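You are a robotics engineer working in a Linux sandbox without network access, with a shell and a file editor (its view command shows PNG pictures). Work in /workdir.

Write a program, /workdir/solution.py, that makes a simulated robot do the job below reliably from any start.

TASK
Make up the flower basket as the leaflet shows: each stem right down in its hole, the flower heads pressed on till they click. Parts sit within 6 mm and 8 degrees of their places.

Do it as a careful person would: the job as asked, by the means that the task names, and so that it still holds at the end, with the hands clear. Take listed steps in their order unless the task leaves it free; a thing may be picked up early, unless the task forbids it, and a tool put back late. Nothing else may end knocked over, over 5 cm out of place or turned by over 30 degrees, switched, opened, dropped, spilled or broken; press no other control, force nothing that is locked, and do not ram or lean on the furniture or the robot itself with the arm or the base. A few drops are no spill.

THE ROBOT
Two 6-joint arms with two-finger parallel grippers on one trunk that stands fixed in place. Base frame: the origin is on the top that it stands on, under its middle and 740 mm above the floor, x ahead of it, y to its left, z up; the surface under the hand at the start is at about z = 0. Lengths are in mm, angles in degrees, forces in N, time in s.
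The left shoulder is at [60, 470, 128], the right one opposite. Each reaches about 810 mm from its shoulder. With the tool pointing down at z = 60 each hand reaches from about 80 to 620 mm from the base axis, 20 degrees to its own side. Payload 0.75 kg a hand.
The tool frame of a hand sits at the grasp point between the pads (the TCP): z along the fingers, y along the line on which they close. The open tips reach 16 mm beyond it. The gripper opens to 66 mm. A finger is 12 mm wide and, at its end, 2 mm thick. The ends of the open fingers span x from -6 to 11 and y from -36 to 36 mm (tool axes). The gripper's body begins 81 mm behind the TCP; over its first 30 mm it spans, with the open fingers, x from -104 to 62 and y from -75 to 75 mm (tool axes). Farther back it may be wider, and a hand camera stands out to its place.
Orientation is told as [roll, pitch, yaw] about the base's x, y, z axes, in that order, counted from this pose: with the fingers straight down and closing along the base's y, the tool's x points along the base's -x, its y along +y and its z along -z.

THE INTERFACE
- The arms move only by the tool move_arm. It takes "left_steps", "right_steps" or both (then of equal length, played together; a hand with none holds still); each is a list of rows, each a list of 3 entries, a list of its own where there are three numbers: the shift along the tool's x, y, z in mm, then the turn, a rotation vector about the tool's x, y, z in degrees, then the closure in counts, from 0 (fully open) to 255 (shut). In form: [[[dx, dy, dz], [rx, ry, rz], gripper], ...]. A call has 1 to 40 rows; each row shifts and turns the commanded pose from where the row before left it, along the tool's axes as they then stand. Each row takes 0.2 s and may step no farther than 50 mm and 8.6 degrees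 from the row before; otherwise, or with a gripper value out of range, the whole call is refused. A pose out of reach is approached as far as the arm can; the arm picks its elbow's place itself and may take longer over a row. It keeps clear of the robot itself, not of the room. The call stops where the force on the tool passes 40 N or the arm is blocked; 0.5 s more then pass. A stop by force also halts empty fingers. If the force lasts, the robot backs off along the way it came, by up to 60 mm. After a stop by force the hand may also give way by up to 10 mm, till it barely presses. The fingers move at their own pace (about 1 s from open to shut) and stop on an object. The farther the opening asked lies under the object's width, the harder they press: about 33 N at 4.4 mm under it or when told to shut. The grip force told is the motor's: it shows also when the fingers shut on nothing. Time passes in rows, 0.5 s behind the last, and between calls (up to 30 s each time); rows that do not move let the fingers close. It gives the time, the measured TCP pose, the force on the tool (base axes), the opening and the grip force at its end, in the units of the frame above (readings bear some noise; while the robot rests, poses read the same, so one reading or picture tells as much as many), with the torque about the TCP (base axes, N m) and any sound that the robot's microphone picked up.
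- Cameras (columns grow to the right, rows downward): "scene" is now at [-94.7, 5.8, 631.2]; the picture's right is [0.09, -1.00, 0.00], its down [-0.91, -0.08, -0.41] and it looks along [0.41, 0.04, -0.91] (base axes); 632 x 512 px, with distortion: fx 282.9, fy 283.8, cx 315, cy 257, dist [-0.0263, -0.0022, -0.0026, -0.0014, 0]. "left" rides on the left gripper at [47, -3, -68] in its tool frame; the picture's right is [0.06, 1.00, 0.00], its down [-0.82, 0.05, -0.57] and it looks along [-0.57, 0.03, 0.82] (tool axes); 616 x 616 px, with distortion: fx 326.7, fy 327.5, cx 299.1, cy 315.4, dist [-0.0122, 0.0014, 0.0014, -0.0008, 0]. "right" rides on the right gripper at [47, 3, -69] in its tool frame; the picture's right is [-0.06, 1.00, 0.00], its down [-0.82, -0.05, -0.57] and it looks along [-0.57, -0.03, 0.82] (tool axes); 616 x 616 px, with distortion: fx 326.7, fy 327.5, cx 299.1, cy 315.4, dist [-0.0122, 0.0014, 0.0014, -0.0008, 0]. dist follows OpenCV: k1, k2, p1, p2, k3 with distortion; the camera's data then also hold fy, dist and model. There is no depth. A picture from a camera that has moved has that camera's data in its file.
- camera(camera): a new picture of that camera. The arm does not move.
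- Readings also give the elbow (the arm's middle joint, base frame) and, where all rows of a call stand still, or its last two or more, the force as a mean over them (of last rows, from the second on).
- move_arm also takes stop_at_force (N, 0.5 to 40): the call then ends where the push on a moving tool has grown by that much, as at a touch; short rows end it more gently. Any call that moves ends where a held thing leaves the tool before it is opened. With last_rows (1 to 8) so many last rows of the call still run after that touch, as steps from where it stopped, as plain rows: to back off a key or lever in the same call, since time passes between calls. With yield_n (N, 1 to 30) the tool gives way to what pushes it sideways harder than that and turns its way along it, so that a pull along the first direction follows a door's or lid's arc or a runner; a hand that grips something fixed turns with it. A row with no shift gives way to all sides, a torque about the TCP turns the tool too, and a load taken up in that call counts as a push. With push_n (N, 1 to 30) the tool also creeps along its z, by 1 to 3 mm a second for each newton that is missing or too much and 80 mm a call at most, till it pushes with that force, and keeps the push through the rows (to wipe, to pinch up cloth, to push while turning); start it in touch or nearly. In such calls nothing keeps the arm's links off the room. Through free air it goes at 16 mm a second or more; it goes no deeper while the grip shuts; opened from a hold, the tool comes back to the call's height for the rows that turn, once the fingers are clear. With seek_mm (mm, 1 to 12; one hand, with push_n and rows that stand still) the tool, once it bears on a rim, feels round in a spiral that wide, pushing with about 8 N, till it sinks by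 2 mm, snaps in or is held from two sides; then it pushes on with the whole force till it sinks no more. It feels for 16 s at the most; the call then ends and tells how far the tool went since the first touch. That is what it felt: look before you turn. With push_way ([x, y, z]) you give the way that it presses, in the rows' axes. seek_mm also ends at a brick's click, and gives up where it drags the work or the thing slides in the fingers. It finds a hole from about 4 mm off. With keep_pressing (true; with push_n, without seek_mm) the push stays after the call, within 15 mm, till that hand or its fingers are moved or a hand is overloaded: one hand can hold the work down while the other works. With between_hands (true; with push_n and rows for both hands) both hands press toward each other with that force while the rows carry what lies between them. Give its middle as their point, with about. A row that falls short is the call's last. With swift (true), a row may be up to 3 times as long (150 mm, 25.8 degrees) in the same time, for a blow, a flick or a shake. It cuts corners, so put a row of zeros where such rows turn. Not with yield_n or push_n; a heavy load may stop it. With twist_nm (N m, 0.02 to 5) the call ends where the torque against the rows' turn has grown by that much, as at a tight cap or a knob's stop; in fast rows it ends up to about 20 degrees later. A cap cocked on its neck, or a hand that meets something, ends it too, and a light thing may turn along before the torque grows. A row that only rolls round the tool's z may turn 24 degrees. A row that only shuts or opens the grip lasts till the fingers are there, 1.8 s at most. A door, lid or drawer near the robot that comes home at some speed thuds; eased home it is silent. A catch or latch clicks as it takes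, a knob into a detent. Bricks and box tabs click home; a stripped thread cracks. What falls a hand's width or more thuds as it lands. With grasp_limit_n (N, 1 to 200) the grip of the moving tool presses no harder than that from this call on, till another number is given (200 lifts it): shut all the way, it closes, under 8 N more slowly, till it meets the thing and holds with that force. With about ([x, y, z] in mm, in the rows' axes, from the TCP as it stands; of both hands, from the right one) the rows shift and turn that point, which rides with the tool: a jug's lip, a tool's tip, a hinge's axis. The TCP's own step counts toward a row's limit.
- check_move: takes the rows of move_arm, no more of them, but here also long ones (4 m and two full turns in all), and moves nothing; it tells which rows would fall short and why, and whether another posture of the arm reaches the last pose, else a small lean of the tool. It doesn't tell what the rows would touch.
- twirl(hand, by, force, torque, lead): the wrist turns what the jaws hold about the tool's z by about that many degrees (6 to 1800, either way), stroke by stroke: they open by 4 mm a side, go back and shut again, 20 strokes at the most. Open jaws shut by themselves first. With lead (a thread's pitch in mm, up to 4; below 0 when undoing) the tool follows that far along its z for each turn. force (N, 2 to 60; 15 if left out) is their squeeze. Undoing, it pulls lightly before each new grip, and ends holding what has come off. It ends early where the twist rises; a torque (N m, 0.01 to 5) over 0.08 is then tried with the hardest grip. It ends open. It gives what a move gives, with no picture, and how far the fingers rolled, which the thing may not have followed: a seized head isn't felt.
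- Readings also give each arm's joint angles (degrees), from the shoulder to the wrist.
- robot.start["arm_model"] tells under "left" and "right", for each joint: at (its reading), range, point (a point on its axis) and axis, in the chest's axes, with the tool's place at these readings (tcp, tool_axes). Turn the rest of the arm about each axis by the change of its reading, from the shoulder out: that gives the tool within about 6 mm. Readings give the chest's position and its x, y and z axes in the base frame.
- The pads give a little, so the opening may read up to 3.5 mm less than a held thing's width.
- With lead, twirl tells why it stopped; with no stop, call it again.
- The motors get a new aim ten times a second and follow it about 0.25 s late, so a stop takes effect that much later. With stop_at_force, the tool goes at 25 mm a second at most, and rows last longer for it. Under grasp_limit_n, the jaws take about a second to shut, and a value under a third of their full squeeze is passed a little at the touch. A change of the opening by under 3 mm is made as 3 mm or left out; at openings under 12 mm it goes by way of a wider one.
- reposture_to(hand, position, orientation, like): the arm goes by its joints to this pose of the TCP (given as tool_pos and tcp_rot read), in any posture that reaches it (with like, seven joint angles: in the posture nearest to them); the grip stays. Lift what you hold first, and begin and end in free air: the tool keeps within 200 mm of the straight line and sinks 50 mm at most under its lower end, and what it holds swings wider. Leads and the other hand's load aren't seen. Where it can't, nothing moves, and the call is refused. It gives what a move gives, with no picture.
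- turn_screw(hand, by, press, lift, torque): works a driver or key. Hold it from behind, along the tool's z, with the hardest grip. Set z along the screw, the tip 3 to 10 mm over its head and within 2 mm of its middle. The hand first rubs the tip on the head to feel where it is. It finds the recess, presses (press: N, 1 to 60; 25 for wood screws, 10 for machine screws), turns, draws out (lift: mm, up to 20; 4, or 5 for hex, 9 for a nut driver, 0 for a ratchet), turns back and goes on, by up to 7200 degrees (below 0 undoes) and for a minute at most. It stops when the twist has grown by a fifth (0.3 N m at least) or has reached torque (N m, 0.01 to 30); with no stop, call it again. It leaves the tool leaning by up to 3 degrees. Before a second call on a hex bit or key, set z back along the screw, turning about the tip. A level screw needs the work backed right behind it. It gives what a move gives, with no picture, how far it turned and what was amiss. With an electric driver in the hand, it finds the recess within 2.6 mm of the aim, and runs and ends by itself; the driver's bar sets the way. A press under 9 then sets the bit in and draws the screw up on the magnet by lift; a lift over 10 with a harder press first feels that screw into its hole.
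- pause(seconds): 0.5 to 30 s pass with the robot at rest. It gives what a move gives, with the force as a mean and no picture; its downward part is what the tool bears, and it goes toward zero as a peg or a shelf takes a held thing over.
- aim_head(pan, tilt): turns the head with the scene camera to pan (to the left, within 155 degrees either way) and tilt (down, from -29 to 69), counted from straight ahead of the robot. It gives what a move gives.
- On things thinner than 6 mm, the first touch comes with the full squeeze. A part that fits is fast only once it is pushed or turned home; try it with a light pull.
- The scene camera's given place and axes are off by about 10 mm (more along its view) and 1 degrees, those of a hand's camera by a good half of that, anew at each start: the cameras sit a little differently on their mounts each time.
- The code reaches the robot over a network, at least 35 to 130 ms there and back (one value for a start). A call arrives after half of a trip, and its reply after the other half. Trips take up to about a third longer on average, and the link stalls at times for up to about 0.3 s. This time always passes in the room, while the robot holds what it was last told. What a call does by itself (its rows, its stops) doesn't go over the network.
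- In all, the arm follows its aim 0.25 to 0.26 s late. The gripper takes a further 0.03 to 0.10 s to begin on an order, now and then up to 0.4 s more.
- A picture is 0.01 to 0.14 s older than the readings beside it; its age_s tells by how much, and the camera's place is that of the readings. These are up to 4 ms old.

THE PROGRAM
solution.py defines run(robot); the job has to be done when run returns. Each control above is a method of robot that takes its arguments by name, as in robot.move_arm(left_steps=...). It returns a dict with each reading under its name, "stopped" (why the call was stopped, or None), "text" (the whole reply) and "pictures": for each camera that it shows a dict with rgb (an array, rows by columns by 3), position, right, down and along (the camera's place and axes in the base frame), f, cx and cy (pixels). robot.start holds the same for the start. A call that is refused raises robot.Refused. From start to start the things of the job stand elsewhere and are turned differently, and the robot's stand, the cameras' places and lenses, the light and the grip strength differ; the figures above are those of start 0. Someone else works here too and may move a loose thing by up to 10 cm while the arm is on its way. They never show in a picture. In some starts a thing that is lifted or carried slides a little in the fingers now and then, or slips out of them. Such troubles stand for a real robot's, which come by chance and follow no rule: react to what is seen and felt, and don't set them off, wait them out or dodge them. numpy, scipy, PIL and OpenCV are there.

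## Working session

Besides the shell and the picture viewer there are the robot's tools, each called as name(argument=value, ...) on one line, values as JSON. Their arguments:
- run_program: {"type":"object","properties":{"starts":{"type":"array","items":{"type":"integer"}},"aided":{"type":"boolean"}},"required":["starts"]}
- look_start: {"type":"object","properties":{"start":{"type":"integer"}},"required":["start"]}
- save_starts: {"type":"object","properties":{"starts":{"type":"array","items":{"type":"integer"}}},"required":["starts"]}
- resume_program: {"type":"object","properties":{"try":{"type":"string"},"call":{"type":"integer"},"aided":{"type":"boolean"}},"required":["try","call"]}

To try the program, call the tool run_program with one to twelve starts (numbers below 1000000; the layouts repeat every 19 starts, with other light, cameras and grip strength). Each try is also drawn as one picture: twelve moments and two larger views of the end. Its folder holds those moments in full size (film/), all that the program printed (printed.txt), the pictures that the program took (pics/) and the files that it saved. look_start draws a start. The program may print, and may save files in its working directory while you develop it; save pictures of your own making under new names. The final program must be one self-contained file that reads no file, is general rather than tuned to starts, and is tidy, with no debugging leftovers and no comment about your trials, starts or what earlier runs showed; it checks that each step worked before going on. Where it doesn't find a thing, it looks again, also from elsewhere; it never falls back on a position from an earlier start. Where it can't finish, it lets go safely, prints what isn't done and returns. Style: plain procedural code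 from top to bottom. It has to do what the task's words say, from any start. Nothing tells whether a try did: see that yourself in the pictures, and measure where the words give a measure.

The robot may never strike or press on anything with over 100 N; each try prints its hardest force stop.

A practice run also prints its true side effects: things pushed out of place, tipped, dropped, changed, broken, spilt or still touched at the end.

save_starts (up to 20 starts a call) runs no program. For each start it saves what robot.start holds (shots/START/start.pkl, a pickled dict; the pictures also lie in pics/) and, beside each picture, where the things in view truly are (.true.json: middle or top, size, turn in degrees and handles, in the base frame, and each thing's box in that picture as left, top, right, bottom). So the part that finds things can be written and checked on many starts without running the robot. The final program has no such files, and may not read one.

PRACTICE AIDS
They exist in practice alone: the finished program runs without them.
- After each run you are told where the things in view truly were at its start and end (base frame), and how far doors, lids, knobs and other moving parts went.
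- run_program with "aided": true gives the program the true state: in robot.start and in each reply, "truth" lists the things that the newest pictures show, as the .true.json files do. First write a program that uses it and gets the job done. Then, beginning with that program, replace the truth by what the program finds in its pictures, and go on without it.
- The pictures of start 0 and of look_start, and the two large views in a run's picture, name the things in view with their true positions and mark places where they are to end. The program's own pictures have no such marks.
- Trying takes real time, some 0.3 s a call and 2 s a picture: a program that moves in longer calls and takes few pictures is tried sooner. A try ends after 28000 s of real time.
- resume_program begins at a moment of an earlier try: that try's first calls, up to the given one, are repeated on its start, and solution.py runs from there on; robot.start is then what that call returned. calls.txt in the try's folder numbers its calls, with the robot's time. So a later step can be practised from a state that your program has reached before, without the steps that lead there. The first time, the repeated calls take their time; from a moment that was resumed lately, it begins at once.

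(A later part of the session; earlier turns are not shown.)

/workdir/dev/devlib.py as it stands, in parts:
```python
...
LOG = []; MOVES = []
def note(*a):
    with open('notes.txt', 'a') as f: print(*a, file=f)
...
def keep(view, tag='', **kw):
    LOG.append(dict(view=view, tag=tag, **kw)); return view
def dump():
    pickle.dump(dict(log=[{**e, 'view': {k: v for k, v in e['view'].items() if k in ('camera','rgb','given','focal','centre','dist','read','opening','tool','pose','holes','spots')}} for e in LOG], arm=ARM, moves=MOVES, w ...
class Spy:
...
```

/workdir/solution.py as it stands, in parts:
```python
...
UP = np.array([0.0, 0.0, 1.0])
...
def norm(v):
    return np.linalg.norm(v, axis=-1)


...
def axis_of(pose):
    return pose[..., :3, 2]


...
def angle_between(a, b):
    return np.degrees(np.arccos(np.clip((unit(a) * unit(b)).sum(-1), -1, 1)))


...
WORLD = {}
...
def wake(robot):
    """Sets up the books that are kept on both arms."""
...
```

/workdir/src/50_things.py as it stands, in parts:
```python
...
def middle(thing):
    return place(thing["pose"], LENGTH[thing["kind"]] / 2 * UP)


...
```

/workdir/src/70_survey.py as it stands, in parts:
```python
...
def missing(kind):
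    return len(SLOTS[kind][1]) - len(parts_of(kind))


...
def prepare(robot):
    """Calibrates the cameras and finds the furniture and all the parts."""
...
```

```bash
cd /workdir && cat src/60_plan.py src/70_survey.py dev/devlib.py
```

```text
# ---------------------------------------------------------------- room for the arms

def finger_balls():
    """Balls (x, y, z, radius) that fill a finger, with y counted from its pad."""
    balls = []
    for depth in (1.5, 6, 12, 19, 28, 39, 52, 68, 85):
        radius = min(1.2 + 0.205 * depth, 15)
        low, high = max(-2 - 0.32 * depth, -20), min(8.5 + 0.3 * depth, 25)
        balls += [[x, radius + 0.03 * depth, 16 - depth, radius] for x in np.linspace(low + radius, high - radius, 3)]
    return np.array(balls)


FINGER_BALLS = finger_balls()
HAND_BALLS = np.array([[x, y, -96, 24] for x in (-14, 14) for y in (-60, -30, 0, 30, 60)]
                      + [[47, 0, -70, 24], [44, 0, -100, 24], [-86, -14, -99, 26], [-86, 14, -99, 26],
                         [-72, 0, -118, 38], [-40, 0, -122, 36], [0, 0, -132, 44], [0, 0, -165, 44], [0, 0, -200, 50]])
FOREARM_BALLS = np.array([[0, 0, z, 46] for z in np.linspace(0, 250, 6)])
UPPER_ARM_BALLS = np.array([[0, 0, z, 44] for z in (150, 225, 296)])
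MAST_RADIUS = 55.0
BASE_RADIUS = 105.0


@lru_cache(maxsize=None)
def part_balls(kind):
    """Balls that fill a part."""
    heights = np.linspace(3, LENGTH[kind] - 3, int(LENGTH[kind] / 6) + 1)
    balls = [np.r_[point, min(radius, 5)] for height, radius in zip(heights, radius_at(kind, heights))
             for point in ring_marks(radius - min(radius, 5), height, 6 if radius > 6 else 1)]
    return np.array(balls)


def arm_balls(hand, joints, opening, held=None):
    """Middles and radii of balls that fill an arm and what it holds: (kind, pose in the tool frame)."""
    upper, fore, _, tool = arm_frames(hand, joints)
    finger = FINGER_BALLS + [0, opening / 2, 0, 0]
    groups = [(tool, np.r_[finger, finger * [1, -1, 1, 1], HAND_BALLS]), (fore, FOREARM_BALLS), (upper, UPPER_ARM_BALLS)]
    if held:
        groups.append((tool @ held[1], part_balls(held[0])))
    return (np.concatenate([place(pose, balls[:, :3]) for pose, balls in groups], -2),
            np.concatenate([balls[:, 3] for _, balls in groups]))


def load_of(hand):
    part = ARM[hand]["holds"]
    return part and (part["kind"], ARM[hand]["in hand"])


def balls_now(hand):
    return arm_balls(hand, ARM[hand]["aim"], ARM[hand]["width"], load_of(hand))


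def gap_to_balls(points, radii, balls):
    """Least gap between sets of balls and one other set."""
    centres, sizes = balls
    squares = (points**2).sum(-1)[..., None] - 2 * points @ centres.T + (centres**2).sum(-1)
    return ((np.sqrt(squares.clip(0)) - sizes).min(-1) - radii).min(-1)


def clearance(hand, joints, opening, things, held=None, other=None, floor=-4.0):
    """Least gap of an arm to the room, the things and the other arm's balls, up to 20 mm; -99 out of reach."""
    joints = np.asarray(joints, float)
    found, valid = np.full(joints.shape[:-1], -99.0), ~np.isnan(joints).any(-1)
    points, radii = arm_balls(hand, joints[valid], opening, held)
    x, y, z = np.moveaxis(points, -1, 0)
    room = np.min([z - floor, WORLD["walls"][0] - 10 - x, y - WORLD["walls"][1] - 4, np.hypot(x, y) - MAST_RADIUS,
                   np.maximum(np.hypot(x - 60, abs(y) - 470) - BASE_RADIUS, z - 170)], axis=0)
    gaps = (np.minimum(room, distance_to(things, points, 70.0)) - radii).min(-1)
    if other:
        gaps = np.minimum(gaps, gap_to_balls(points, radii, other) - 12)
    found[valid] = np.minimum(gaps, 20)
    return found


def passable(hand, start, goal, margin):
    """Whether the arm can swing from one posture to another with room to spare."""
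    count = int(abs(goal - start) @ [0.7, 0.6, 0.5, 0.25, 0.3, 0.17]) + 3
    path = np.linspace(start, goal, count)
    tips = origin(tool_at(hand, path))
    if tips[:, 2].min() < min(tips[0, 2], tips[-1, 2]) - 40 or norm(tips - np.linspace(*tips[[0, -1]], count)).max() > 170:
        return False
    gaps = clearance(hand, path, ARM[hand]["width"], standing_things(), load_of(hand), balls_now(OTHER[hand]))
    gone = np.r_[0, np.cumsum(norm(np.diff(tips, axis=0)))]
    needed = np.minimum(gaps[0] + 0.12 * gone, gaps[-1] + 0.12 * (gone[-1] - gone)) - 1.5
    return (gaps >= np.minimum(needed, margin)).all()


def rest_joints(hand):
    return joints_for(hand, shift([330, -SIDE[hand] * 400, 320]) @ pointing(SIDE[hand] * 12, 25))


def find_route(hand, goal, margin):
    """Postures that lead the arm to a goal, or None."""
    start = ARM[hand]["aim"]
    if passable(hand, start, goal, margin):
        return [goal]
    stops = [rest_joints(hand)]
    for joints in (start, goal, (start + goal) / 2):
        tool = tool_at(hand, joints)
        stops += [joints_for(hand, shift(up * UP) @ tool @ shift(-back * UP), joints)
                  for up, back in ((50, 0), (110, 0), (170, 0), (0, 70), (70, 70), (130, 90))]
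    stops = [stop for stop in stops if not np.isnan(stop).any()]
    routes = [[stop] for stop in stops] + [[one, two] for one in stops for two in stops if one is not two]
    known = {}
    for route in sorted(routes, key=lambda route: 40 * len(route) + norm(np.diff([start, *route, goal], axis=0)).sum()):
        legs = [(start, route[0]), (route[-1], goal), *zip(route, route[1:])]
        for one, two in legs:
            if (id(one), id(two)) not in known:
                known[id(one), id(two)] = passable(hand, one, two, margin)
            if not known[id(one), id(two)]:
                break
        else:
            return route + [goal]
    return None


def travel(robot, hand, goal, clear_way=True):
    """Takes an arm to a posture through free air. The other arm makes way if it has to."""
    if abs(goal - ARM[hand]["aim"]).max() < 0.5:
        return
    other = OTHER[hand]
    blocked = gap_to_balls(*arm_balls(hand, goal, ARM[hand]["width"], load_of(hand)), balls_now(other)) < 15
    route = None if blocked else find_route(hand, goal, 16)
    if route is None and clear_way:
        travel(robot, other, rest_joints(other), False)
        route = find_route(hand, goal, 16)
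    route = route or find_route(hand, goal, 6)
    if route is None:
        raise Trouble("no free way for the arm")
    for joints in route:
        stopped = swing(robot, hand, joints)
        if stopped:
            raise Trouble("the arm stopped on its way: " + stopped)


# ---------------------------------------------------------------- where to look from

def aimed(hand, target, heading, slant, distance, above_middle=18.0):
    """Tool poses whose camera sees a target, a little above the picture's middle, along a ray with a heading and a
    slant from straight down."""
    axes = pointing(heading, slant + above_middle - 35)
    ray = axis_of(pointing(heading, slant))
    return shift(target - ray * np.asarray(distance)[..., None] - place(axes, origin(camera_mount(hand)))) @ axes


def free_sight(eyes, targets, things, balls=None):
    """Least gap, up to 8 mm, between the things and the lines of sight from each eye to the targets."""
    rays = unit(eyes[:, None] - targets)
    points = targets[:, None] + rays[:, :, None] * np.arange(14, 150, 4.0)[:, None]
    gaps = distance_to(things, points, 8.0).min((1, 2))
    return np.minimum(gaps, gap_to_balls(points[:, :, ::2], 0, balls).min(1)) if balls else gaps


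def viewpoints(hand, target, slants, distances, other=None, floor=0.0):
    """Postures with room to spare from which a hand's camera sees a target, and the camera's places."""
    heading, slant, distance = grid(np.arange(-180, 180, 10.0), slants, distances)
    tools = aimed(hand, target, heading, slant, distance)
    joints = joints_for(hand, tools)
    good = clearance(hand, joints, FULL_OPENING, standing_things(), other=other, floor=floor) > 14
    good &= abs(joints[:, 5]) < 150
    return joints[good], origin(tools @ camera_mount(hand))[good]


def inspect(robot, target, count, distances=(250, 300), floor=160.0):
    """Views of a place from different sides, by the hand that is better placed for it."""
    hands = sorted(SIDE, key=lambda hand: norm(SHOULDER[hand] - target))
    for hand in hands:
        joints, eyes = viewpoints(hand, target, [12, 25, 38], distances, floor=floor)
        if len(joints) > 4 * count:
            break
    if not len(joints):
        return []
    if ARM[hand]["holds"] is None and ARM[hand]["closure"]:
        set_opening(robot, hand, FULL_OPENING)
    rays, views = unit(eyes - target), []
    worth = 2 * np.mean([free_sight(eyes, target + way[None], furniture()) for way in ring_marks(25, 0, 4)], axis=0)
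    apart = np.full(len(joints), 42.0)
    for _ in range(count):
        best = np.argmax(worth + apart - 0.03 * norm(joints - ARM[hand]["aim"]) - 0.03 * norm(eyes - target))
        travel(robot, hand, joints[best])
        views.append(look(robot, hand))
        apart = np.minimum(apart, angle_between(rays, rays[best]))
    return views


# ---------------------------------------------------------------- getting to know the table

# Heading from the shoulder's line, slant and distance of the calibration views, with the tool's roll.
CALIBRATION_VIEWS = [(0, 38, 290, 0), (-35, 46, 260, 0), (-30, 34, 215, 15), (0, 30, 210, 0), (30, 38, 215, -15),
                     (25, 50, 230, 0), (0, 46, 195, 0)]


def rest_arms(robot):
    for hand in sorted(SIDE, key=lambda hand: -tool_now(hand)[2, 3]):
        travel(robot, hand, rest_joints(hand))


def carry_along(kind, pose):
    """Gives a piece of furniture a new pose. The parts that stand in it go with it."""
    thing = WORLD[kind]
    move = pose @ inverse(thing["pose"])
    for part in WORLD["parts"]:
        if part is not ARM["left"]["holds"] and part is not ARM["right"]["holds"] and (
                kind == "basket" and "goal" in part or distance_to([thing], origin(part["pose"])) < 1.5):
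            part["pose"] = move @ part["pose"]
    thing["pose"] = pose


def overview(robot):
    """Looks over the table with the arms out of the way. Returns the view and the furniture that is new or moved."""
    rest_arms(robot)
    scene, changed = look(robot, "scene"), []
    for kind in FURNITURE:
        pose, worth = find_furniture(kind, [scene])
        if kind not in WORLD:
            if worth < 0.4:
                raise Trouble("the " + kind + " is not to be seen")
            WORLD[kind] = {"kind": kind, "pose": pose, "seen": pose}
            changed.append(kind)
        elif worth > 0.4 and norm(origin(pose) - origin(WORLD[kind]["seen"])) > 9:
            carry_along(kind, pose @ inverse(WORLD[kind]["seen"]) @ WORLD[kind]["pose"])
            WORLD[kind]["seen"] = pose
            changed.append(kind)
    return scene, changed


def calibration_series(robot, hand):
    """Views of the empty basket from several sides."""
    target, views = place(WORLD["basket"]["pose"], HOLES[0]), []
    for heading, slant, distance, roll in CALIBRATION_VIEWS:
        heading = bearing(target - SHOULDER[hand]) + SIDE[hand] * heading
        tools = aimed(hand, target, heading, slant, distance + np.arange(0, 80, 10.0), 21) @ turn(2, roll)
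        joints = joints_for(hand, tools)
        floor = 185 if hand == "right" else 110
        roomy = clearance(hand, joints, FULL_OPENING, furniture(), floor=floor) > 12
        if roomy.any():
            travel(robot, hand, joints[np.argmax(roomy)])
            views.append(look(robot, hand))
    travel(robot, hand, rest_joints(hand))
    return views


def calibrate(robot):
    """Finds the joints' offsets and the hand cameras' mounts from the basket's holes and the fingers' outlines."""
    views, outlines, first = [], {}, None
    for hand in SIDE:
        series = calibration_series(robot, hand)
        outlines[hand] = finger_outline(series)
        for view in series:
            pixels = hole_pixels(view)
            pose, pairs = match_holes(view, pixels, origin(WORLD["basket"]["pose"]), 7, (0.8, 1.2))
            if len(pairs) >= 6:
                first = pose if first is None else first
                thirds = round(wrap(basket_values(pose)[2] - basket_values(first)[2]) / 120)
                spots, holes = np.transpose(pairs)
                view["holes"] = np.where(holes == 0, 0, (holes - 1) // 3 * 3 + 1 + (holes - 1 + thirds) % 3)
                view["spots"] = pixels[spots]
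                views.append(view)
    if "basket" in overview(robot)[1] or min(sum(view["camera"] == hand for view in views) for hand in SIDE) < 4:
        raise Trouble("the basket's holes were not seen well enough")
    errors = {hand: joint_error(hand, ARM[hand]["read"]) for hand in SIDE}
    WORLD["basket"]["pose"], miss = fit_calibration(first, views, outlines)
    for hand in SIDE:
        ARM[hand]["aim"] = ARM[hand]["aim"] + joint_error(hand, ARM[hand]["read"]) - errors[hand]
    if miss > 0.5:
        raise Trouble("the cameras could not be calibrated")
    return views


def refit_furniture(kind, views, radius=35):
    """Fits the basket, the rack or the tray to hand views."""
    trial = dict(WORLD[kind])
    trial["pose"], worth = find_furniture(kind, views, trial["pose"], radius)
    if worth < 0.2:
        raise Trouble("the " + kind + " is not where it was")
    carry_along(kind, trial["pose"])
    before = WORLD[kind]["pose"]
    fit([(WORLD[kind], before, ON_TABLE * 6)], views, 7)
    after, WORLD[kind]["pose"] = WORLD[kind]["pose"], before
    carry_along(kind, after)


def correct_head(scene):
    """Finds the scene camera's true pose from the furniture that the hands have located."""
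    known = [WORLD[kind] for kind in ("basket", "rack", "tray")]
    scene["pose"] = shift(np.mean([origin(thing["pose"]) - origin(thing["seen"]) for thing in known], 0)) @ scene["pose"]
    fit([(thing, thing["pose"], np.zeros(6)) for thing in known], [scene], 16, [np.r_[12, 12, 16, 1, 1, 1.0]])
    WORLD["head_error"] = inverse(scene["given"]) @ scene["pose"]
    for kind in FURNITURE:
        WORLD[kind]["seen"] = find_furniture(kind, [scene])[0]
    WORLD["leaflet"]["pose"] = WORLD["leaflet"]["seen"]
    WORLD["walls"] = find_walls(scene)


def missing(kind):
    return len(SLOTS[kind][1]) - len(parts_of(kind))


def gather_standing(views):
    """Notes the parts that the views show standing in their slots."""
    for kind, (where, slots) in SLOTS.items():
        for x, y in slots:
            pose = WORLD[where]["pose"] @ shift([x, y, SLOT_LEVEL])
            seen = [view for view in views if in_picture(view, project(view, origin(pose)), 15)]
            part = missing(kind) and len(seen) > 1 and standing_at(kind, pose, seen)
            if part:
                WORLD["parts"].append(part)


def stray_places(scene, kind):
    """Places where the scene camera sees a part's colour that nothing known accounts for, the largest first."""
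    mark_explained(scene)
    mask = (tint(scene, MAIN_SPOT[kind][1]) > 0.6) & (scene["explained"] == 0)
    labels, _ = ndimage.label(ndimage.binary_dilation(mask, iterations=2))
    places = []
    for label in np.argsort(-np.bincount(labels[mask]))[:25]:
        pixels = np.argwhere(mask & (labels == label))[:, ::-1]
        line = np.concatenate([at_height(scene, pixels.mean(0), z) for z in np.arange(150, 9, -5.0)]) if len(pixels) > 4 else []
        if len(line) and distance_to([WORLD["leaflet"]], line).min() > 2:
            spot = line[np.argmax((distance_to(furniture(), line) < 10) | (line[:, 2] < 11))]
            if 60 < spot[0] < WORLD["walls"][0] and WORLD["walls"][1] < spot[1] < 640:
                places.append(spot)
    return places


def hiding_places():
    """Places that the scene camera sees badly."""
    return [place(WORLD[kind]["pose"], [x, y, 15]) if kind != "basket" else origin(WORLD[kind]["pose"]) + [x, y, 40]
            for kind, x, y in (("basket", 90, 0), ("rack", 0, 110), ("basket", -20, 0), ("rack", 90, 0),
                               ("rack", -90, 0), ("tray", 0, 0), ("leaflet", 20, -240), ("leaflet", 20, 240))] \
        + [np.array([150.0, y, 15]) for y in (-300, -120, 120, 300)]


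def seek(robot, kind, scene, views=(), places=()):
    """Looks for the missing parts of a kind: in views at hand, at given places, where the scene camera sees
    something, and last where it cannot see."""
    tried, hunch = [], views and search(kind, views)
    while missing(kind):
        strays = stray_places(scene, kind)
        leads = [middle(hunch)] * bool(hunch) + list(places) + strays[:3] + hiding_places() + strays[3:]
        lead = next((lead for lead in leads if all(norm(lead - old) > 35 for old in tried)), None)
        if lead is None:
            return
        tried.append(lead)
        views = inspect(robot, lead, 3, (200, 250, 300), 150 if missing("lily") or parts_of("lily")[0].get("goal") else 110)
        hunch = views and search(kind, views)
        if hunch and hunch["worth"] > 1.15 and norm(middle(hunch) - lead) < 70:
            WORLD["parts"].append(hunch)
            hunch = missing(kind) and search(kind, views)


def prepare(robot):
    """Calibrates the cameras and finds the furniture and all the parts."""
    WORLD["white"] = {camera: table_white(make_view(camera, picture))
                      for camera, picture in robot.start["pictures"].items()}
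    WORLD["walls"] = 900.0, -580.0
    take_readings(robot.aim_head(pan=0, tilt=62))
    overview(robot)
    calibration_views = calibrate(robot)
    views = {}
    for kind, count in (("tray", 2), ("rack", 3)):
        views[kind] = inspect(robot, middle(WORLD[kind]) + 15 * UP, count, (290, 330), 185)
        refit_furniture(kind, views[kind])
        gather_standing(views[kind])
    rest_arms(robot)
    scene = look(robot, "scene")
    correct_head(scene)
    for kind in sorted(SLOTS, key=lambda kind: kind != "lily"):
        if missing(kind):
            seek(robot, kind, scene, views[SLOTS[kind][0]])


# ---- development helpers
import pickle, time
np.set_printoptions(precision=2, suppress=True, linewidth=200)
LOG = []; MOVES = []
def note(*a):
    with open('notes.txt', 'a') as f: print(*a, file=f)
def truth(name, r):
    return [t for t in r['truth'] if t['name'] == name]
def keep(view, tag='', **kw):
    LOG.append(dict(view=view, tag=tag, **kw)); return view
def dump():
    pickle.dump(dict(log=[{**e, 'view': {k: v for k, v in e['view'].items() if k in ('camera','rgb','given','focal','centre','dist','read','opening','tool','pose','holes','spots')}} for e in LOG], arm=ARM, moves=MOVES, world={k: v for k, v in WORLD.items() if k != 'rng'}), open('log.pkl', 'wb'))
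class Spy:
    def __init__(s, robot): s.r = robot; s.start = robot.start; s.Refused = robot.Refused; s.n = 0; s.last = None
    def __getattr__(s, name):
        f = getattr(s.r, name)
        def call(**kw):
            r = f(**kw); s.n += 1; s.last = r
            with open('replies.txt', 'a') as o:
                print('#', s.n, name, {k: (v if 'steps' not in k else len(v)) for k, v in kw.items()}, file=o)
                if name != 'camera': print(r['text'][:1500], file=o)
            if name != 'camera' and 'command' in ARM.get('right', {}): MOVES.append(dict(r={k: v for k, v in r.items() if k not in ('text', 'truth', 'pictures')}, cmd={h: ARM[h]['command'].copy() for h in ARM}, name=name))
            for l in r['text'].split('\n'):
                if 'leant' in l or 'heard' in l or l.startswith('stopped'): note('!!', s.n, l[:200])
            return r
        return call
def near_truth(r, name, p):
    c = [t for t in r['truth'] if t['name'] == name]
    if not c: return None
    t = min(c, key=lambda t: norm(np.array(t['centre']) - p)); return {k: t[k] for k in ('centre', 'tilt', 'yaw', 'foot_top_z', 'size')}
```

```bash
cd /workdir && cat dev/lib2.py && cat dev/e15.py | head -60 && ls runs | tail -30
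```

```text
exec(open('/workdir/dev/lib.py').read())
RUNS=[r.split('/')[-1] for r in sorted(glob.glob('/workdir/runs/01[89]*')) if 'start18' not in r]
def load2(run):
    run=glob.glob('/workdir/runs/'+run) or sorted(glob.glob(f'/workdir/runs/{run}*'))
    D=pickle.load(open(run[-1]+'/log.pkl','rb')); ARM.clear(); ARM.update(D['arm']); WORLD.clear(); WORLD.update(D['world']); WORLD['rng']=np.random.default_rng(0); L=D['log']
    if 'white' not in WORLD:
        WORLD['white']={c:np.median([table_white(e['view']) for e in L if e['view']['camera']==c][:6],0) for c in set(e['view']['camera'] for e in L)}
        WORLD['basket']={'kind':'basket','pose':WORLD['basket']}; WORLD['parts']=[]
    return L
def draw(view,things,zoom=1,crop=None,size=None,edges=True):
    im=cv2.resize(view['rgb'],None,fx=zoom,fy=zoom,interpolation=cv2.INTER_CUBIC)
    P=lambda p:tuple(((np.asarray(p)+.5)*zoom-.5).round().astype(int).tolist())
    for t in things:
        if t['kind']=='leaflet':
            for p in project(view,place(t['pose'],MARKS['leaflet'][1])): cv2.circle(im,P(p),1,(255,0,255),-1)
            cv2.polylines(im,[np.array([P(p) for p in project(view,place(t['pose']@LEAFLET_FACE,np.array([[0,-213,0],[0,213,0],[0,213,302],[0,-213,302.]])))])],True,(255,0,255)); continue
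        for colour,pts,n in outline(view,t,standing_things(t)):
            s=project(view,pts); o,w=find_edges(view,colour,s,n,3)
            for p,ww in zip(s,w): cv2.circle(im,P(p),1,(255,0,255) if ww>0 else (0,255,255) if ww!=ww else (255,0,0),-1)
    if crop is not None:
        c=P(project(view,crop[0])); h=int(crop[1]*zoom*view['focal'][0]/norm(crop[0]-origin(view['pose'])))
        im=cv2.getRectSubPix(im,(2*h,2*h),c)
    if size: im=cv2.resize(im,(size,size*im.shape[0]//im.shape[1]),interpolation=cv2.INTER_AREA)
    return im
def true_parts(L):
    out=[]
    for e in L:
        for t in e.get('truth',[]):
            if t['name'] in SHAPES and all(norm(np.array(t['centre'])-o['centre'])>8 for o in out): out.append(t)
    return out
def run(robot):
    robot=Spy(robot)
    try: go(robot)
    finally: dump()
def go(robot):
    tb=truth('foam-filled basket',robot.start)[0]; B=np.array(tb['centre'])
    quick_calibrate(robot,B)
    def snap(c,tag): keep(look(robot,c),tag,truth=robot.last['truth']); return robot.last['truth']
    def visit(h,T,tag):
        q=joints_for(h,T)
        if np.isnan(q).any() or abs(origin(arm_frames(h,q)[1])[1])>485 or abs(T[1,3])>440: note('skip',tag,origin(T)); return []
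        swing(robot,h,q); return snap(h,tag)
    for h,s in SIDE.items(): swing(robot,h,joints_for(h,shift([300,-s*430,330])@pointing(s*10,20)))
    seen=snap('scene','scene'); WORLD['truth0']=robot.start['truth']
    for x,y,z,a,l in [(330,230,280,0,0),(260,330,280,-30,15),(330,370,280,-80,5)]: visit('left',shift([x,y,z])@pointing(a,l),'survey')
    swing(robot,'left',joints_for('left',shift([300,430,330])@pointing(-10,20)))
    for x,y,z,a,l in [(330,-220,300,0,0),(250,-300,290,25,15),(370,-350,300,90,0),(380,-120,300,-60,0),(450,-300,300,10,0)]: seen=seen+visit('right',shift([x,y,z])@pointing(a,l),'survey')
    done=[]
    for t in seen:
        c=np.array(t['centre'])
        if t['tilt']>20 and t['name'] in('leaf sprig','lily') and all(norm(c-d)>25 for d in done):
            done.append(c); a0=bearing(c-SHOULDER['right'])
            for da in (0,60):
                T=aimed('right',c,a0+da,10,330,18); T[2,3]=max(T[2,3],250); visit('right',T,'close')
    visit('right',shift([300,-260,260])@pointing(35,25),'survey')
007_start15
007_start2
007_start3
007_start6
007_start9
008_start8
009_start8
010_start8
011_start8
012_start8
013_start8
014_start21
015_start21
016_start21
017_start27
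018_start0
018_start1
018_start10
018_start11
018_start3
018_start4
018_start5
018_start6
018_start7
018_start9
019_start14
019_start15
019_start16
019_start17
019_start18
```

```bash
cd /workdir && cat > dev/e16.py <<'EOF'


import traceback
_look=look
def look(robot,camera):
    v=_look(robot,camera); keep(v,'',truth=robot.last.get('truth',[]),n=robot.n,parts=[dict(p) for p in WORLD['parts']]); return v
def run(robot):
    robot=Spy(robot); t0=time.process_time()
    try:
        wake(robot); prepare(robot)
        for p in WORLD['parts']:
            best=None
            for e in LOG:
                for t in e['truth']:
                    if t['name']==p['kind'] and (best is None or norm(np.array(t['centre'])-middle(p))<norm(np.array(best['centre'])-middle(p))): best=t
            note(p['kind'],middle(p),round(angle_between(axis_of(p['pose']),UP)),p.get('slot'),p.get('worth'),best and (np.array(best['centre'])-middle(p),best['tilt']))
        print('missing',{k:missing(k) for k in SLOTS if missing(k)},'calls',robot.n,'t',robot.last['time_s'],'cpu',time.process_time()-t0)
    except Exception:
        print(traceback.format_exc()[-700:])
    finally: dump()
EOF
cat src/*.py dev/devlib.py dev/e16.py > solution.py && python -c "import solution"
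```

```text
(no output)
```

run_program(starts=[8,3], aided=true)

```text
start 8: the program ran to its end; ended at 50 s after 48 calls; force stops 0; side effects: none; picture: runs/020_start8/film.png
truly, at the start (base frame, mm): foam-filled basket middle [334.0, 6.0, 31.0], turned -161.0 degrees; short stem middle [273.0, -136.0, 44.0], turned -91.0 degrees; long stem middle [331.0, -136.0, 59.0], turned -91.0 degrees; leaf sprig middle [271.0, -301.0, 48.0], turned -91.0 degrees; short stem middle [272.0, -191.0, 44.0], turned -91.0 degrees; long stem middle [330.0, -191.0, 59.0], turned -91.0 degrees; leaf sprig middle [329.0, -301.0, 48.0], turned -91.0 degrees; short stem middle [271.0, -246.0, 44.0], turned -91.0 degrees; long stem middle [329.0, -246.0, 59.0], turned -91.0 degrees; leaf sprig middle [387.0, -247.0, 48.0], turned -91.0 degrees; lily middle [387.0, -192.0, 89.0], turned -91.0 degrees; cosmos head middle [264.0, 319.0, 17.0], turned -82.0 degrees; pompom head middle [337.0, 329.0, 24.0], turned -82.0 degrees; cosmos head middle [274.0, 249.0, 17.0], turned -82.0 degrees; pompom head middle [347.0, 260.0, 24.0], turned -82.0 degrees; cosmos head middle [284.0, 180.0, 17.0], turned -82.0 degrees
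truly, at the end (base frame, mm): foam-filled basket middle [334.0, 6.0, 31.0], turned -161.0 degrees; short stem middle [273.0, -136.0, 44.0], turned -91.0 degrees; long stem middle [331.0, -136.0, 59.0], turned -91.0 degrees; leaf sprig middle [271.0, -301.0, 48.0], turned -91.0 degrees; short stem middle [272.0, -191.0, 44.0], turned -91.0 degrees; long stem middle [330.0, -191.0, 59.0], turned -91.0 degrees; leaf sprig middle [329.0, -301.0, 48.0], turned -91.0 degrees; short stem middle [271.0, -246.0, 44.0], turned -91.0 degrees; long stem middle [329.0, -246.0, 59.0], turned -91.0 degrees; leaf sprig middle [387.0, -247.0, 48.0], turned -91.0 degrees; lily middle [387.0, -192.0, 89.0], turned -91.0 degrees; cosmos head middle [264.0, 319.0, 17.0], turned -82.0 degrees; pompom head middle [337.0, 329.0, 24.0], turned -82.0 degrees; cosmos head middle [274.0, 249.0, 17.0], turned -82.0 degrees; pompom head middle [347.0, 260.0, 24.0], turned -82.0 degrees; cosmos head middle [284.0, 180.0, 17.0], turned -82.0 degrees
Traceback (most recent call last):
  File "solution.py", line 1447, in run
    print('missing',{k:missing(k) for k in SLOTS if missing(k)},'calls',robot.n,'t',robot.last['time_s'],'cpu',time.process_time()-t0)
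                                                                                    ~~~~~~~~~~^^^^^^^^^^
KeyError: 'time_s'

start 3: the program ran to its end; ended at 73 s after 63 calls; force stops 0; side effects: none; picture: runs/020_start3/film.png
truly, at the start (base frame, mm): foam-filled basket middle [327.0, 48.0, 31.0], turned -88.0 degrees; short stem middle [268.0, -131.0, 44.0], turned -92.0 degrees; long stem middle [326.0, -132.0, 59.0], turned -92.0 degrees; leaf sprig middle [263.0, -296.0, 48.0], turned -92.0 degrees; short stem middle [266.0, -186.0, 44.0], turned -92.0 degrees; long stem middle [324.0, -187.0, 59.0], turned -92.0 degrees; leaf sprig middle [436.0, -298.0, 10.0], turned 140.0 degrees; short stem middle [265.0, -241.0, 44.0], turned -92.0 degrees; long stem middle [323.0, -242.0, 59.0], turned -92.0 degrees; leaf sprig middle [306.0, -312.0, 50.0], turned 173.0 degrees; lily middle [381.0, -189.0, 89.0], turned -91.0 degrees; cosmos head middle [290.0, 335.0, 17.0], turned -89.0 degrees; pompom head middle [364.0, 337.0, 24.0], turned -89.0 degrees; cosmos head middle [291.0, 265.0, 17.0], turned -89.0 degrees; pompom head middle [365.0, 267.0, 24.0], turned -89.0 degrees; cosmos head middle [293.0, 195.0, 17.0], turned -89.0 degrees
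truly, at the end (base frame, mm): foam-filled basket middle [327.0, 48.0, 31.0], turned -88.0 degrees; short stem middle [268.0, -131.0, 44.0], turned -92.0 degrees; long stem middle [326.0, -132.0, 59.0], turned -92.0 degrees; leaf sprig middle [263.0, -296.0, 48.0], turned -92.0 degrees; short stem middle [266.0, -186.0, 44.0], turned -92.0 degrees; long stem middle [324.0, -187.0, 59.0], turned -92.0 degrees; leaf sprig middle [436.0, -298.0, 10.0], turned 140.0 degrees; short stem middle [265.0, -241.0, 44.0], turned -92.0 degrees; long stem middle [323.0, -242.0, 59.0], turned -92.0 degrees; leaf sprig middle [306.0, -312.0, 50.0], turned 173.0 degrees; lily middle [381.0, -189.0, 89.0], turned -91.0 degrees; cosmos head middle [290.0, 335.0, 17.0], turned -89.0 degrees; pompom head middle [364.0, 337.0, 24.0], turned -89.0 degrees; cosmos head middle [291.0, 265.0, 17.0], turned -89.0 degrees; pompom head middle [365.0, 267.0, 24.0], turned -89.0 degrees; cosmos head middle [293.0, 195.0, 17.0], turned -89.0 degrees
Traceback (most recent call last):
  File "solution.py", line 1447, in run
    print('missing',{k:missing(k) for k in SLOTS if missing(k)},'calls',robot.n,'t',robot.last['time_s'],'cpu',time.process_time()-t0)
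                                                                                    ~~~~~~~~~~^^^^^^^^^^
KeyError: 'time_s'
```

```bash
cd /workdir && cat runs/020_start8/notes.txt runs/020_start3/notes.txt; grep -v '^#' runs/020_start8/replies.txt | head -30
```

```text
cosmos head [270.74 317.64  15.18] 3 (np.float64(0.9577464788732394), np.float64(0.9759603035726094)) None (array([-6.74,  1.36,  1.82]), 0)
cosmos head [280.68 247.06  14.55] 1 (np.float64(0.9565217391304348), np.float64(0.9158191759064334)) None (array([-6.68,  1.94,  2.45]), 0)
cosmos head [290.81 177.82  15.43] 1 (np.float64(0.952), np.float64(0.8209193647556923)) None (array([-6.81,  2.18,  1.57]), 0)
pompom head [344.15 327.67  23.6 ] 1 (np.float64(0.912), np.float64(0.9846431587362993)) None (array([-7.15,  1.33,  0.4 ]), 0)
pompom head [354.18 258.48  23.32] 1 (np.float64(0.9279279279279279), np.float64(0.982218473731132)) None (array([-7.18,  1.52,  0.68]), 0)
pompom head [364.03 189.49  23.54] 1 (np.float64(0.9326923076923077), np.float64(0.9858581351632332)) None (array([-17.03,  70.51,   0.46]), 0)
leaf sprig [ 274.89 -304.42   48.36] 2 (np.float64(0.8805970149253731), np.float64(0.5564029857159826)) None (array([-3.89,  3.42, -0.36]), 0)
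leaf sprig [ 334.09 -305.     48.16] 0 (np.float64(0.950920245398773), np.float64(0.7161067131121799)) None (array([-5.09,  4.  , -0.16]), 0)
leaf sprig [ 392.44 -250.8    46.33] 2 (np.float64(0.9493670886075949), np.float64(0.729487301489526)) None (array([-5.44,  3.8 ,  1.67]), 0)
lily [ 391.22 -195.36   89.04] 1 (np.float64(0.8455331412103746), np.float64(0.5983977880316373)) None (array([-4.22,  3.36, -0.04]), 1)
short stem [ 276.86 -139.45   42.55] 1 (np.float64(0.9310344827586207), np.float64(0.8381819793684017)) None (array([-3.86,  3.45,  1.45]), 0)
short stem [ 276.51 -194.68   42.04] 0 (np.float64(0.9405940594059405), np.float64(0.958859810351712)) None (array([-4.51,  3.68,  1.96]), 0)
short stem [ 276.12 -249.23   41.76] 0 (np.float64(0.9375), np.float64(0.9663474032389132)) None (array([-5.12,  3.23,  2.24]), 0)
long stem [ 334.22 -140.07   56.09] 0 (np.float64(0.875), np.float64(0.6394390744569524)) None (array([-3.22,  4.07,  2.91]), 0)
long stem [ 334.58 -193.69   57.53] 0 (np.float64(0.8623853211009175), np.float64(0.39236148153578143)) None (array([-4.58,  2.69,  1.47]), 0)
long stem [ 334.04 -250.08   57.51] 1 (np.float64(0.934640522875817), np.float64(0.6293772846522695)) None (array([-5.04,  4.08,  1.49]), 0)
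short stem [ 273.67 -138.51   44.14] 1 (np.float64(0.85), np.float64(0.44624885547097687)) None (array([-5.67,  7.51, -0.14]), 0)
cosmos head [291.77 332.23  15.09] 2 (np.float64(0.9574468085106383), np.float64(0.9870122079636587)) None (array([-1.77,  2.77,  1.91]), 0)
cosmos head [292.95 261.88  14.32] 4 (np.float64(0.9558823529411765), np.float64(0.9633898581699809)) None (array([-1.95,  3.12,  2.68]), 0)
cosmos head [294.69 190.93  14.95] 2 (np.float64(0.8608695652173913), np.float64(0.7701300060451667)) None (array([-1.69,  4.07,  2.05]), 0)
pompom head [367.   333.65  22.35] 2 (np.float64(0.9327731092436975), np.float64(0.9984830336699222)) None (array([-3.  ,  3.35,  1.65]), 0)
pompom head [368.09 263.22  22.33] 2 (np.float64(0.9345794392523364), np.float64(0.9800102187525278)) None (array([-3.09,  3.78,  1.67]), 0)
pompom head [369.51 192.99  22.79] 1 (np.float64(0.9306930693069307), np.float64(0.9789727282729063)) None (array([-4.51, 74.01,  1.21]), 0)
leaf sprig [ 260.07 -298.4    49.  ] 1 (np.float64(0.9280575539568345), np.float64(0.584374707586346)) None (array([ 2.93,  2.4 , -1.  ]), 0)
lily [ 379.29 -192.99   88.69] 1 (np.float64(0.8831360946745564), np.float64(0.6468822104917429)) None (array([1.71, 3.99, 0.31]), 1)
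short stem [ 266.78 -133.69   42.29] 1 (np.float64(0.922077922077922), np.float64(0.5738908941312891)) None (array([1.22, 2.69, 1.71]), 0)
short stem [ 264.97 -188.51   42.84] 0 (np.float64(0.9405940594059405), np.float64(0.9119917867514378)) None (array([1.03, 2.51, 1.16]), 0)
long stem [ 324.65 -135.85   57.56] 0 (np.float64(0.9602649006622517), np.float64(0.799393190239182)) None (array([1.35, 3.85, 1.44]), 0)
long stem [ 322.78 -190.8    57.48] 0 (np.float64(0.9423076923076923), np.float64(0.5386911911489612)) None (array([1.22, 3.8 , 1.52]), 0)
long stem [ 320.65 -245.27   57.24] 0 (np.float64(0.9324324324324325), np.float64(0.7728754283718859)) None (array([2.35, 3.27, 1.76]), 0)
leaf sprig [ 303.38 -313.6    50.29] 93 None 1.7808663488589351 (array([ 2.62,  1.6 , -0.29]), 94)
leaf sprig [ 434.68 -299.16   10.32] 80 None 1.6309134065019617 (array([ 1.32,  1.16, -0.32]), 80)
time_s: 1.2
left_tool_pos: [283.7, 49.5, 264.1]
left_tcp_rot: [1.0, 0.5, -0.3]
left_force: [-4.1, 8.5, -5.6]
left_wrist_torque: [-0.27, -0.02, -0.02]
left_width: 66.0
left_finger_force: 0.1
left_joint angles: [62.0, 29.2, 0.0, 40.7, 0.0, 111.2, 61.7]
left_elbow: [152.8, 295.0, 360.9]
right_tool_pos: [297.5, -189.9, 270.8]
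right_tcp_rot: [-0.5, 0.6, 0.3]
right_force: [-3.3, -3.7, -3.9]
right_wrist_torque: [0.13, -0.15, -0.03]
right_width: 66.0
right_finger_force: 0.0
right_joint angles: [49.6, 2.7, 0.0, 78.6, 0.1, 99.6, 49.3]
right_elbow: [107.9, -414.0, 425.0]
chest position: [0.1, 0.0, 127.9]
chest axes: [[1.0, 0.0, 0.0], [0.0, 1.0, 0.0], [0.0, 0.0, 1.0]]
head pan, tilt: [0.1, 62.0]
time_s: 2.7
left_tool_pos: [283.7, 49.5, 264.2]
left_tcp_rot: [1.0, 0.5, -0.3]
left_force: [-4.8, 7.1, -5.3]
left_wrist_torque: [-0.19, -0.06, -0.02]
left_width: 66.0
left_finger_force: 0.0
left_joint angles: [62.0, 29.2, 0.0, 40.7, 0.0, 111.2, 61.7]
left_elbow: [152.8, 295.0, 360.9]
right_tool_pos: [328.3, -400.3, 321.4]
```

View /workdir/runs/020_start3/film.png

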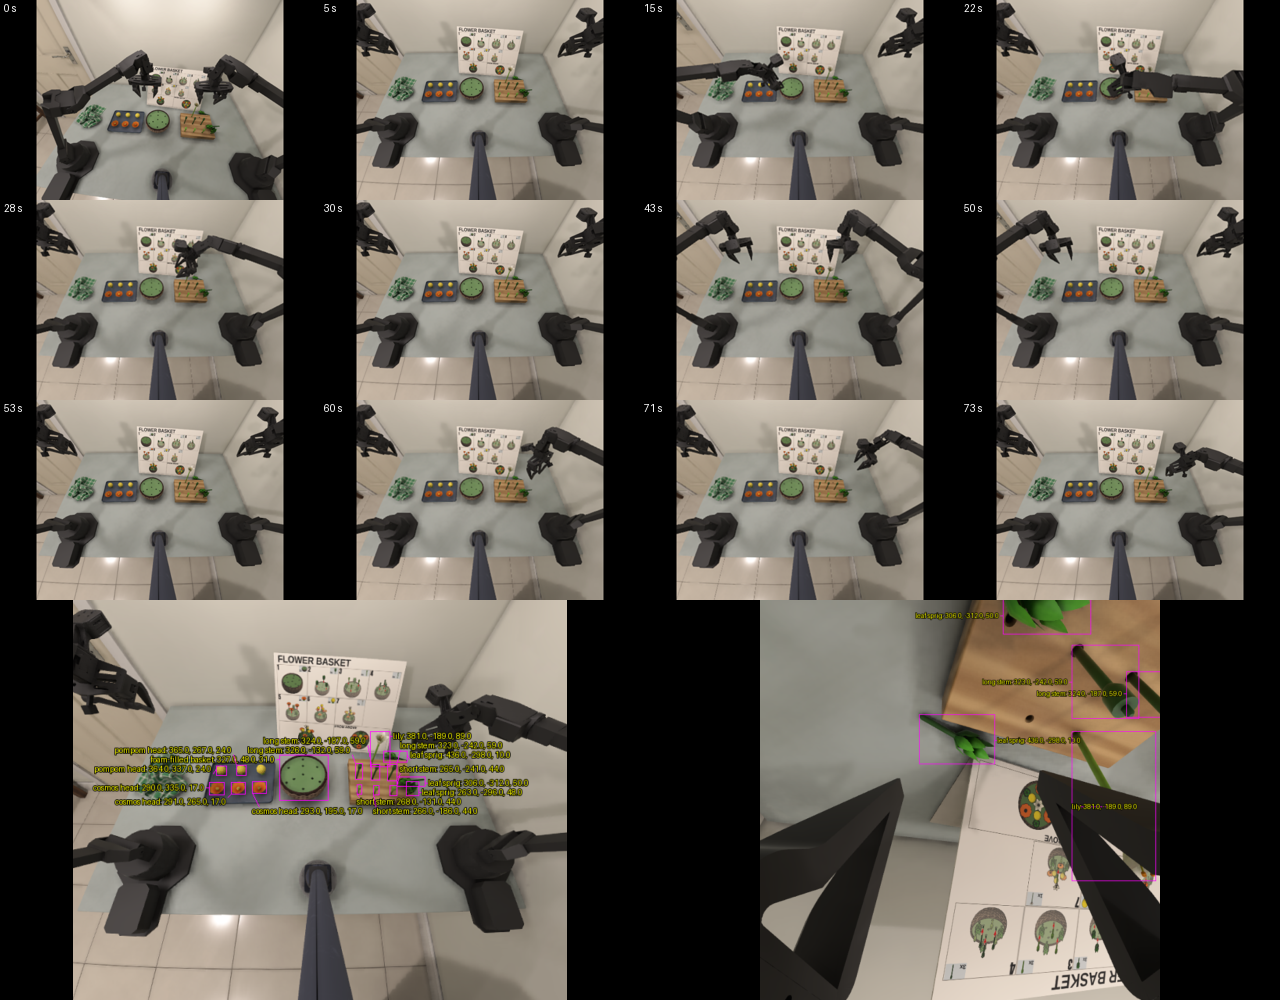

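```bash
cd /workdir && ls -t dev | head -12 && cat dev/e14.py && cat runs/017_start27/notes.txt | head -40
```

```text
e16.py
devlib.py
devlib_old.py
g5.py
g2.py
g4.py
g3.py
g1.py
lib2.py
f5.py
f4.py
e15.py
GRIP=np.array([3,0,9.])
def run(robot):
    robot=Spy(robot)
    try: go(robot)
    finally: dump()
def go(robot):
    tb=truth('foam-filled basket',robot.start)[0]; B=np.array(tb['centre'])
    quick_calibrate(robot,B); Bk=WORLD['basket']; off=np.r_[origin(Bk)[:2]-B[:2],0]
    H=place(Bk,HOLES)
    def state(h,tag): note(tag,place(tool_now(h),GRIP),'F',ARM[h]['force'],'w',ARM[h]['width'],[k for k in robot.last if 'sound' in k])
    def tr(c,name,p,tag='x'):
        keep(look(robot,c),tag,truth=robot.last['truth']); t=near_truth(robot.last,name,p); note('     ',name,t and (t['centre'],t['tilt'],t['foot_top_z'])); return t
    def pose(p,az,lean): return shift(p)@pointing(az,lean)@shift(-GRIP)
    def pick(h,p,az,lean,opening,squeeze=200):
        G=pose(p,az,lean)
        swing(robot,h,joints_for(h,shift([0,0,70])@G@shift([0,0,-30]))); set_opening(robot,h,opening); move_straight(robot,h,G@shift([0,0,-30]),12); keep(look(robot,h),'pre',truth=robot.last['truth']); move_straight(robot,h,G,6); nudge(robot,h,GRIP,p); state(h,'at grasp')
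        set_opening(robot,h,0,squeeze); state(h,'closed'); keep(look(robot,h),'closed',truth=robot.last['truth'])
        move_straight(robot,h,shift([0,0,40])@G,5)
        move_straight(robot,h,pose(np.r_[p[:2],215],az,lean),20)
    def put(h,name,p,az,lean,target,depth,obs=None):
        G=pose(p,az,lean)
        move_straight(robot,h,shift([0,0,35])@G,20); move_straight(robot,h,G,6); nudge(robot,h,GRIP,p)
        t=tr(h,name,p,'over'); p=np.r_[(place(tool_now(h),GRIP)+target-t['centre'])[:2],p[2]]
        nudge(robot,h,GRIP,p); nudge(robot,h,GRIP,p); state(h,'corrected');  tr(h,name,p,'over')
        if obs: keep(look(robot,obs),'obs',truth=robot.last['truth'])
        for d in depth:
            nudge(robot,h,GRIP,p-[0,0,d]); state(h,f'down {d}'); tr(h,name,p,'down')
        if obs: keep(look(robot,obs),'obs',truth=robot.last['truth'])
        q=joints_now(h); ARM[h]['aim']=q; f0=0; n=WORLD['snaps']
        for f in (3,6,9,12):
            follow(robot,h,[q]*3,forces=-np.outer(np.linspace(f0,f,3),UP)); f0=f; state(h,f'held load {f}')
            if WORLD['snaps']>n: break
        tr(h,name,p,'down')
        q=joints_now(h); ARM[h]['aim']=q; ARM[h]['play']*=0; follow(robot,h,[q])
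        set_opening(robot,h,min(66,ARM[h]['width']+20)); state(h,'open')
        move_straight(robot,h,shift([0,0,25])@tool_now(h)@shift([0,0,-20]),8); return tr(h,name,p,'released')
    def press(h,name,t,az,lean,opening):
        top=np.r_[t['centre'][:2]+off[:2]*.7,t['foot_top_z'][1]]; tip=np.array([8,0,16.])
        G=shift(top)@pointing(az,lean)@shift(-tip)
        set_opening(robot,h,opening); move_straight(robot,h,shift([0,0,12])@G,6)
        for z in (6,2,-2): nudge(robot,h,tip,top+[0,0,z])
        state(h,'touch'); tr(h,name,top,'touch'); keep(look(robot,'right'),'obs',truth=robot.last['truth'])
        q=joints_now(h); ARM[h]['aim']=q; f0=0
        for f in (4,8,12,16,20,24,27):
            follow(robot,h,[q]*4,forces=-np.outer(np.linspace(f0,f,4),UP)); f0=f; state(h,f'load {f}')
            if 'snap' in robot.last['text']: break
        tr(h,name,top,'pressed'); q=joints_now(h); ARM[h]['aim']=q
        follow(robot,h,[q]*4,forces=-np.outer(np.linspace(f0,0,4),UP)); move_straight(robot,h,shift([0,0,40])@G,6); tr(h,name,top,'after'); keep(look(robot,'right'),'obs',truth=robot.last['truth'])
    S=sorted([t['centre'] for t in truth('short stem',robot.start)],key=lambda c:-c[1])
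    k2,k=4+np.argsort(H[4:7,1])[[0,2]]; h='right'
    move_straight(robot,'left',aimed('left',H[0]+[0,0,30],-60,45,270,15),25)
    pick(h,np.r_[S[0][:2],4+65]+off*.5,35,34,36)
    t1=put(h,'short stem',np.r_[H[k][:2],55+65+8],60,34,H[k]-off,(5,12,41))
    move_straight(robot,h,pose([340,-120,250],30,25),25)
    pick(h,np.r_[S[1][:2],4+65]+off*.5,20,30,36)
    t2=put(h,'short stem',np.r_[H[k2][:2],55+65+8],55,30,H[k2]-off,(5,12,41))
    move_straight(robot,h,pose([340,-120,280],55,35),25)
    move_straight(robot,h,aimed(h,H[0]+[0,0,70],65,55,250,15),25)
    h='left'
    C=sorted([t['centre'] for t in truth('cosmos head',robot.start)],key=lambda c:c[1])
    for c,ts,sq in ((C[0],t2,200),(C[1],t1,20)):
        pick(h,np.r_[c[:2],4+22]+off*.5,-35,30,66,sq); n=WORLD['snaps']
        t=put(h,'cosmos head',np.r_[ts['centre'][:2]+off[:2],ts['foot_top_z'][1]+22+8],-55,30,np.array(ts['centre']),(4,8,11,14),'right')
        if WORLD['snaps']==n: press(h,'cosmos head',t,-55,25,0)
        move_straight(robot,h,pose([330,150,240],-35,25),25)
cal 0.10980952274073591 [339.15   5.16  49.55] 13 [10, 10, 10, 10, 10, 9, 8, 10, 10, 9, 9, 8, 8]
left [ -0.33  -0.14   0.15   1.46  -1.53  -0.74   5.72   2.41 -10.01  -0.35  -0.46  -0.51   0.24]
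right [-0.09  0.39  0.03 -0.94 -0.75 -2.21 -3.27  3.7   0.88 -0.43 -0.03  0.06 -0.39]
at grasp [ 275.99 -135.8    69.62] F [-3.3 -6.4  0. ] w 36.0 []
closed [ 277.   -135.47   70.03] F [-1.7 -5.3  0.6] w 10.5 []
      short stem ([314.0, 58.0, 100.0], 1, [60.0, 139.0])
corrected [322.42  58.12 129.77] F [ 0.7  2.6 -5.4] w 10.5 []
      short stem ([317.0, 59.0, 102.0], 1, [63.0, 142.0])
down 5 [321.26  56.66 125.24] F [-0.7  0.8  3.9] w 10.5 []
      short stem ([316.0, 57.0, 97.0], 1, [58.0, 137.0])
down 12 [322.55  58.99 122.51] F [-0.2 -1.   6.8] w 10.5 []
      short stem ([317.0, 59.0, 95.0], 1, [55.0, 134.0])
down 41 [326.2   65.55 120.99] F [ 2.1  2.4 24.3] w 10.5 []
      short stem ([319.0, 63.0, 94.0], 7, [54.0, 135.0])
held load 3 [326.29  65.3  121.01] F [-0.7 -3.2  5.3] w 10.5 []
held load 6 [326.2   65.3  121.01] F [-1.3 -4.2  6.4] w 10.5 []
held load 9 [326.2   65.3  121.02] F [ 0.9 -1.1 12.7] w 10.5 []
held load 12 [325.83  65.96 120.91] F [-2.4 -6.1 13.1] w 10.5 []
      short stem ([319.0, 63.0, 94.0], 7, [54.0, 135.0])
!! 63 heard: thud
open [325.83  65.02 120.68] F [-1.3 -3.4 -2.1] w 30.4 []
      short stem ([388.0, 103.0, 5.0], 87, [-5.0, 15.0])
at grasp [ 274.11 -190.62   67.57] F [-0.8  0.3  2.5] w 35.6 []
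closed [ 274.62 -190.6    67.57] F [-0.8  1.7  4.2] w 10.5 []
      short stem ([298.0, -38.0, 102.0], 1, [62.0, 141.0])
corrected [303.4  -36.48 129.58] F [ 2.2  1.9 -5.3] w 10.5 []
      short stem ([299.0, -35.0, 105.0], 0, [65.0, 144.0])
down 5 [302.33 -37.88 122.96] F [0.9 0.6 3.6] w 10.5 []
      short stem ([298.0, -37.0, 98.0], 1, [58.0, 137.0])
down 12 [302.57 -37.58 116.87] F [-0.3  0.9  3.4] w 10.5 []
      short stem ([298.0, -37.0, 92.0], 1, [52.0, 131.0])
down 41 [301.48 -38.16  85.76] F [0.3 0.4 3.6] w 10.5 []
      short stem ([297.0, -38.0, 61.0], 1, [21.0, 101.0])
held load 3 [299.6  -41.71  80.42] F [-2.  -4.3  1.2] w 10.5 []
held load 6 [298.62 -43.54  74.48] F [-2.7 -3.8 -0.5] w 10.5 []
held load 9 [298.6  -43.03  72.08] F [0.  0.4 3.3] w 10.5 []
held load 12 [297.64 -44.69  67.64] F [-0.5 -0.8  2.4] w 10.5 []
      short stem ([293.0, -45.0, 43.0], 3, [3.0, 82.0])
open [299.14 -45.7   67.54] F [-0.6 -0.3  0.1] w 30.7 []
      short stem ([320.0, -52.0, 5.0], 87, [-6.0, 16.0])
```

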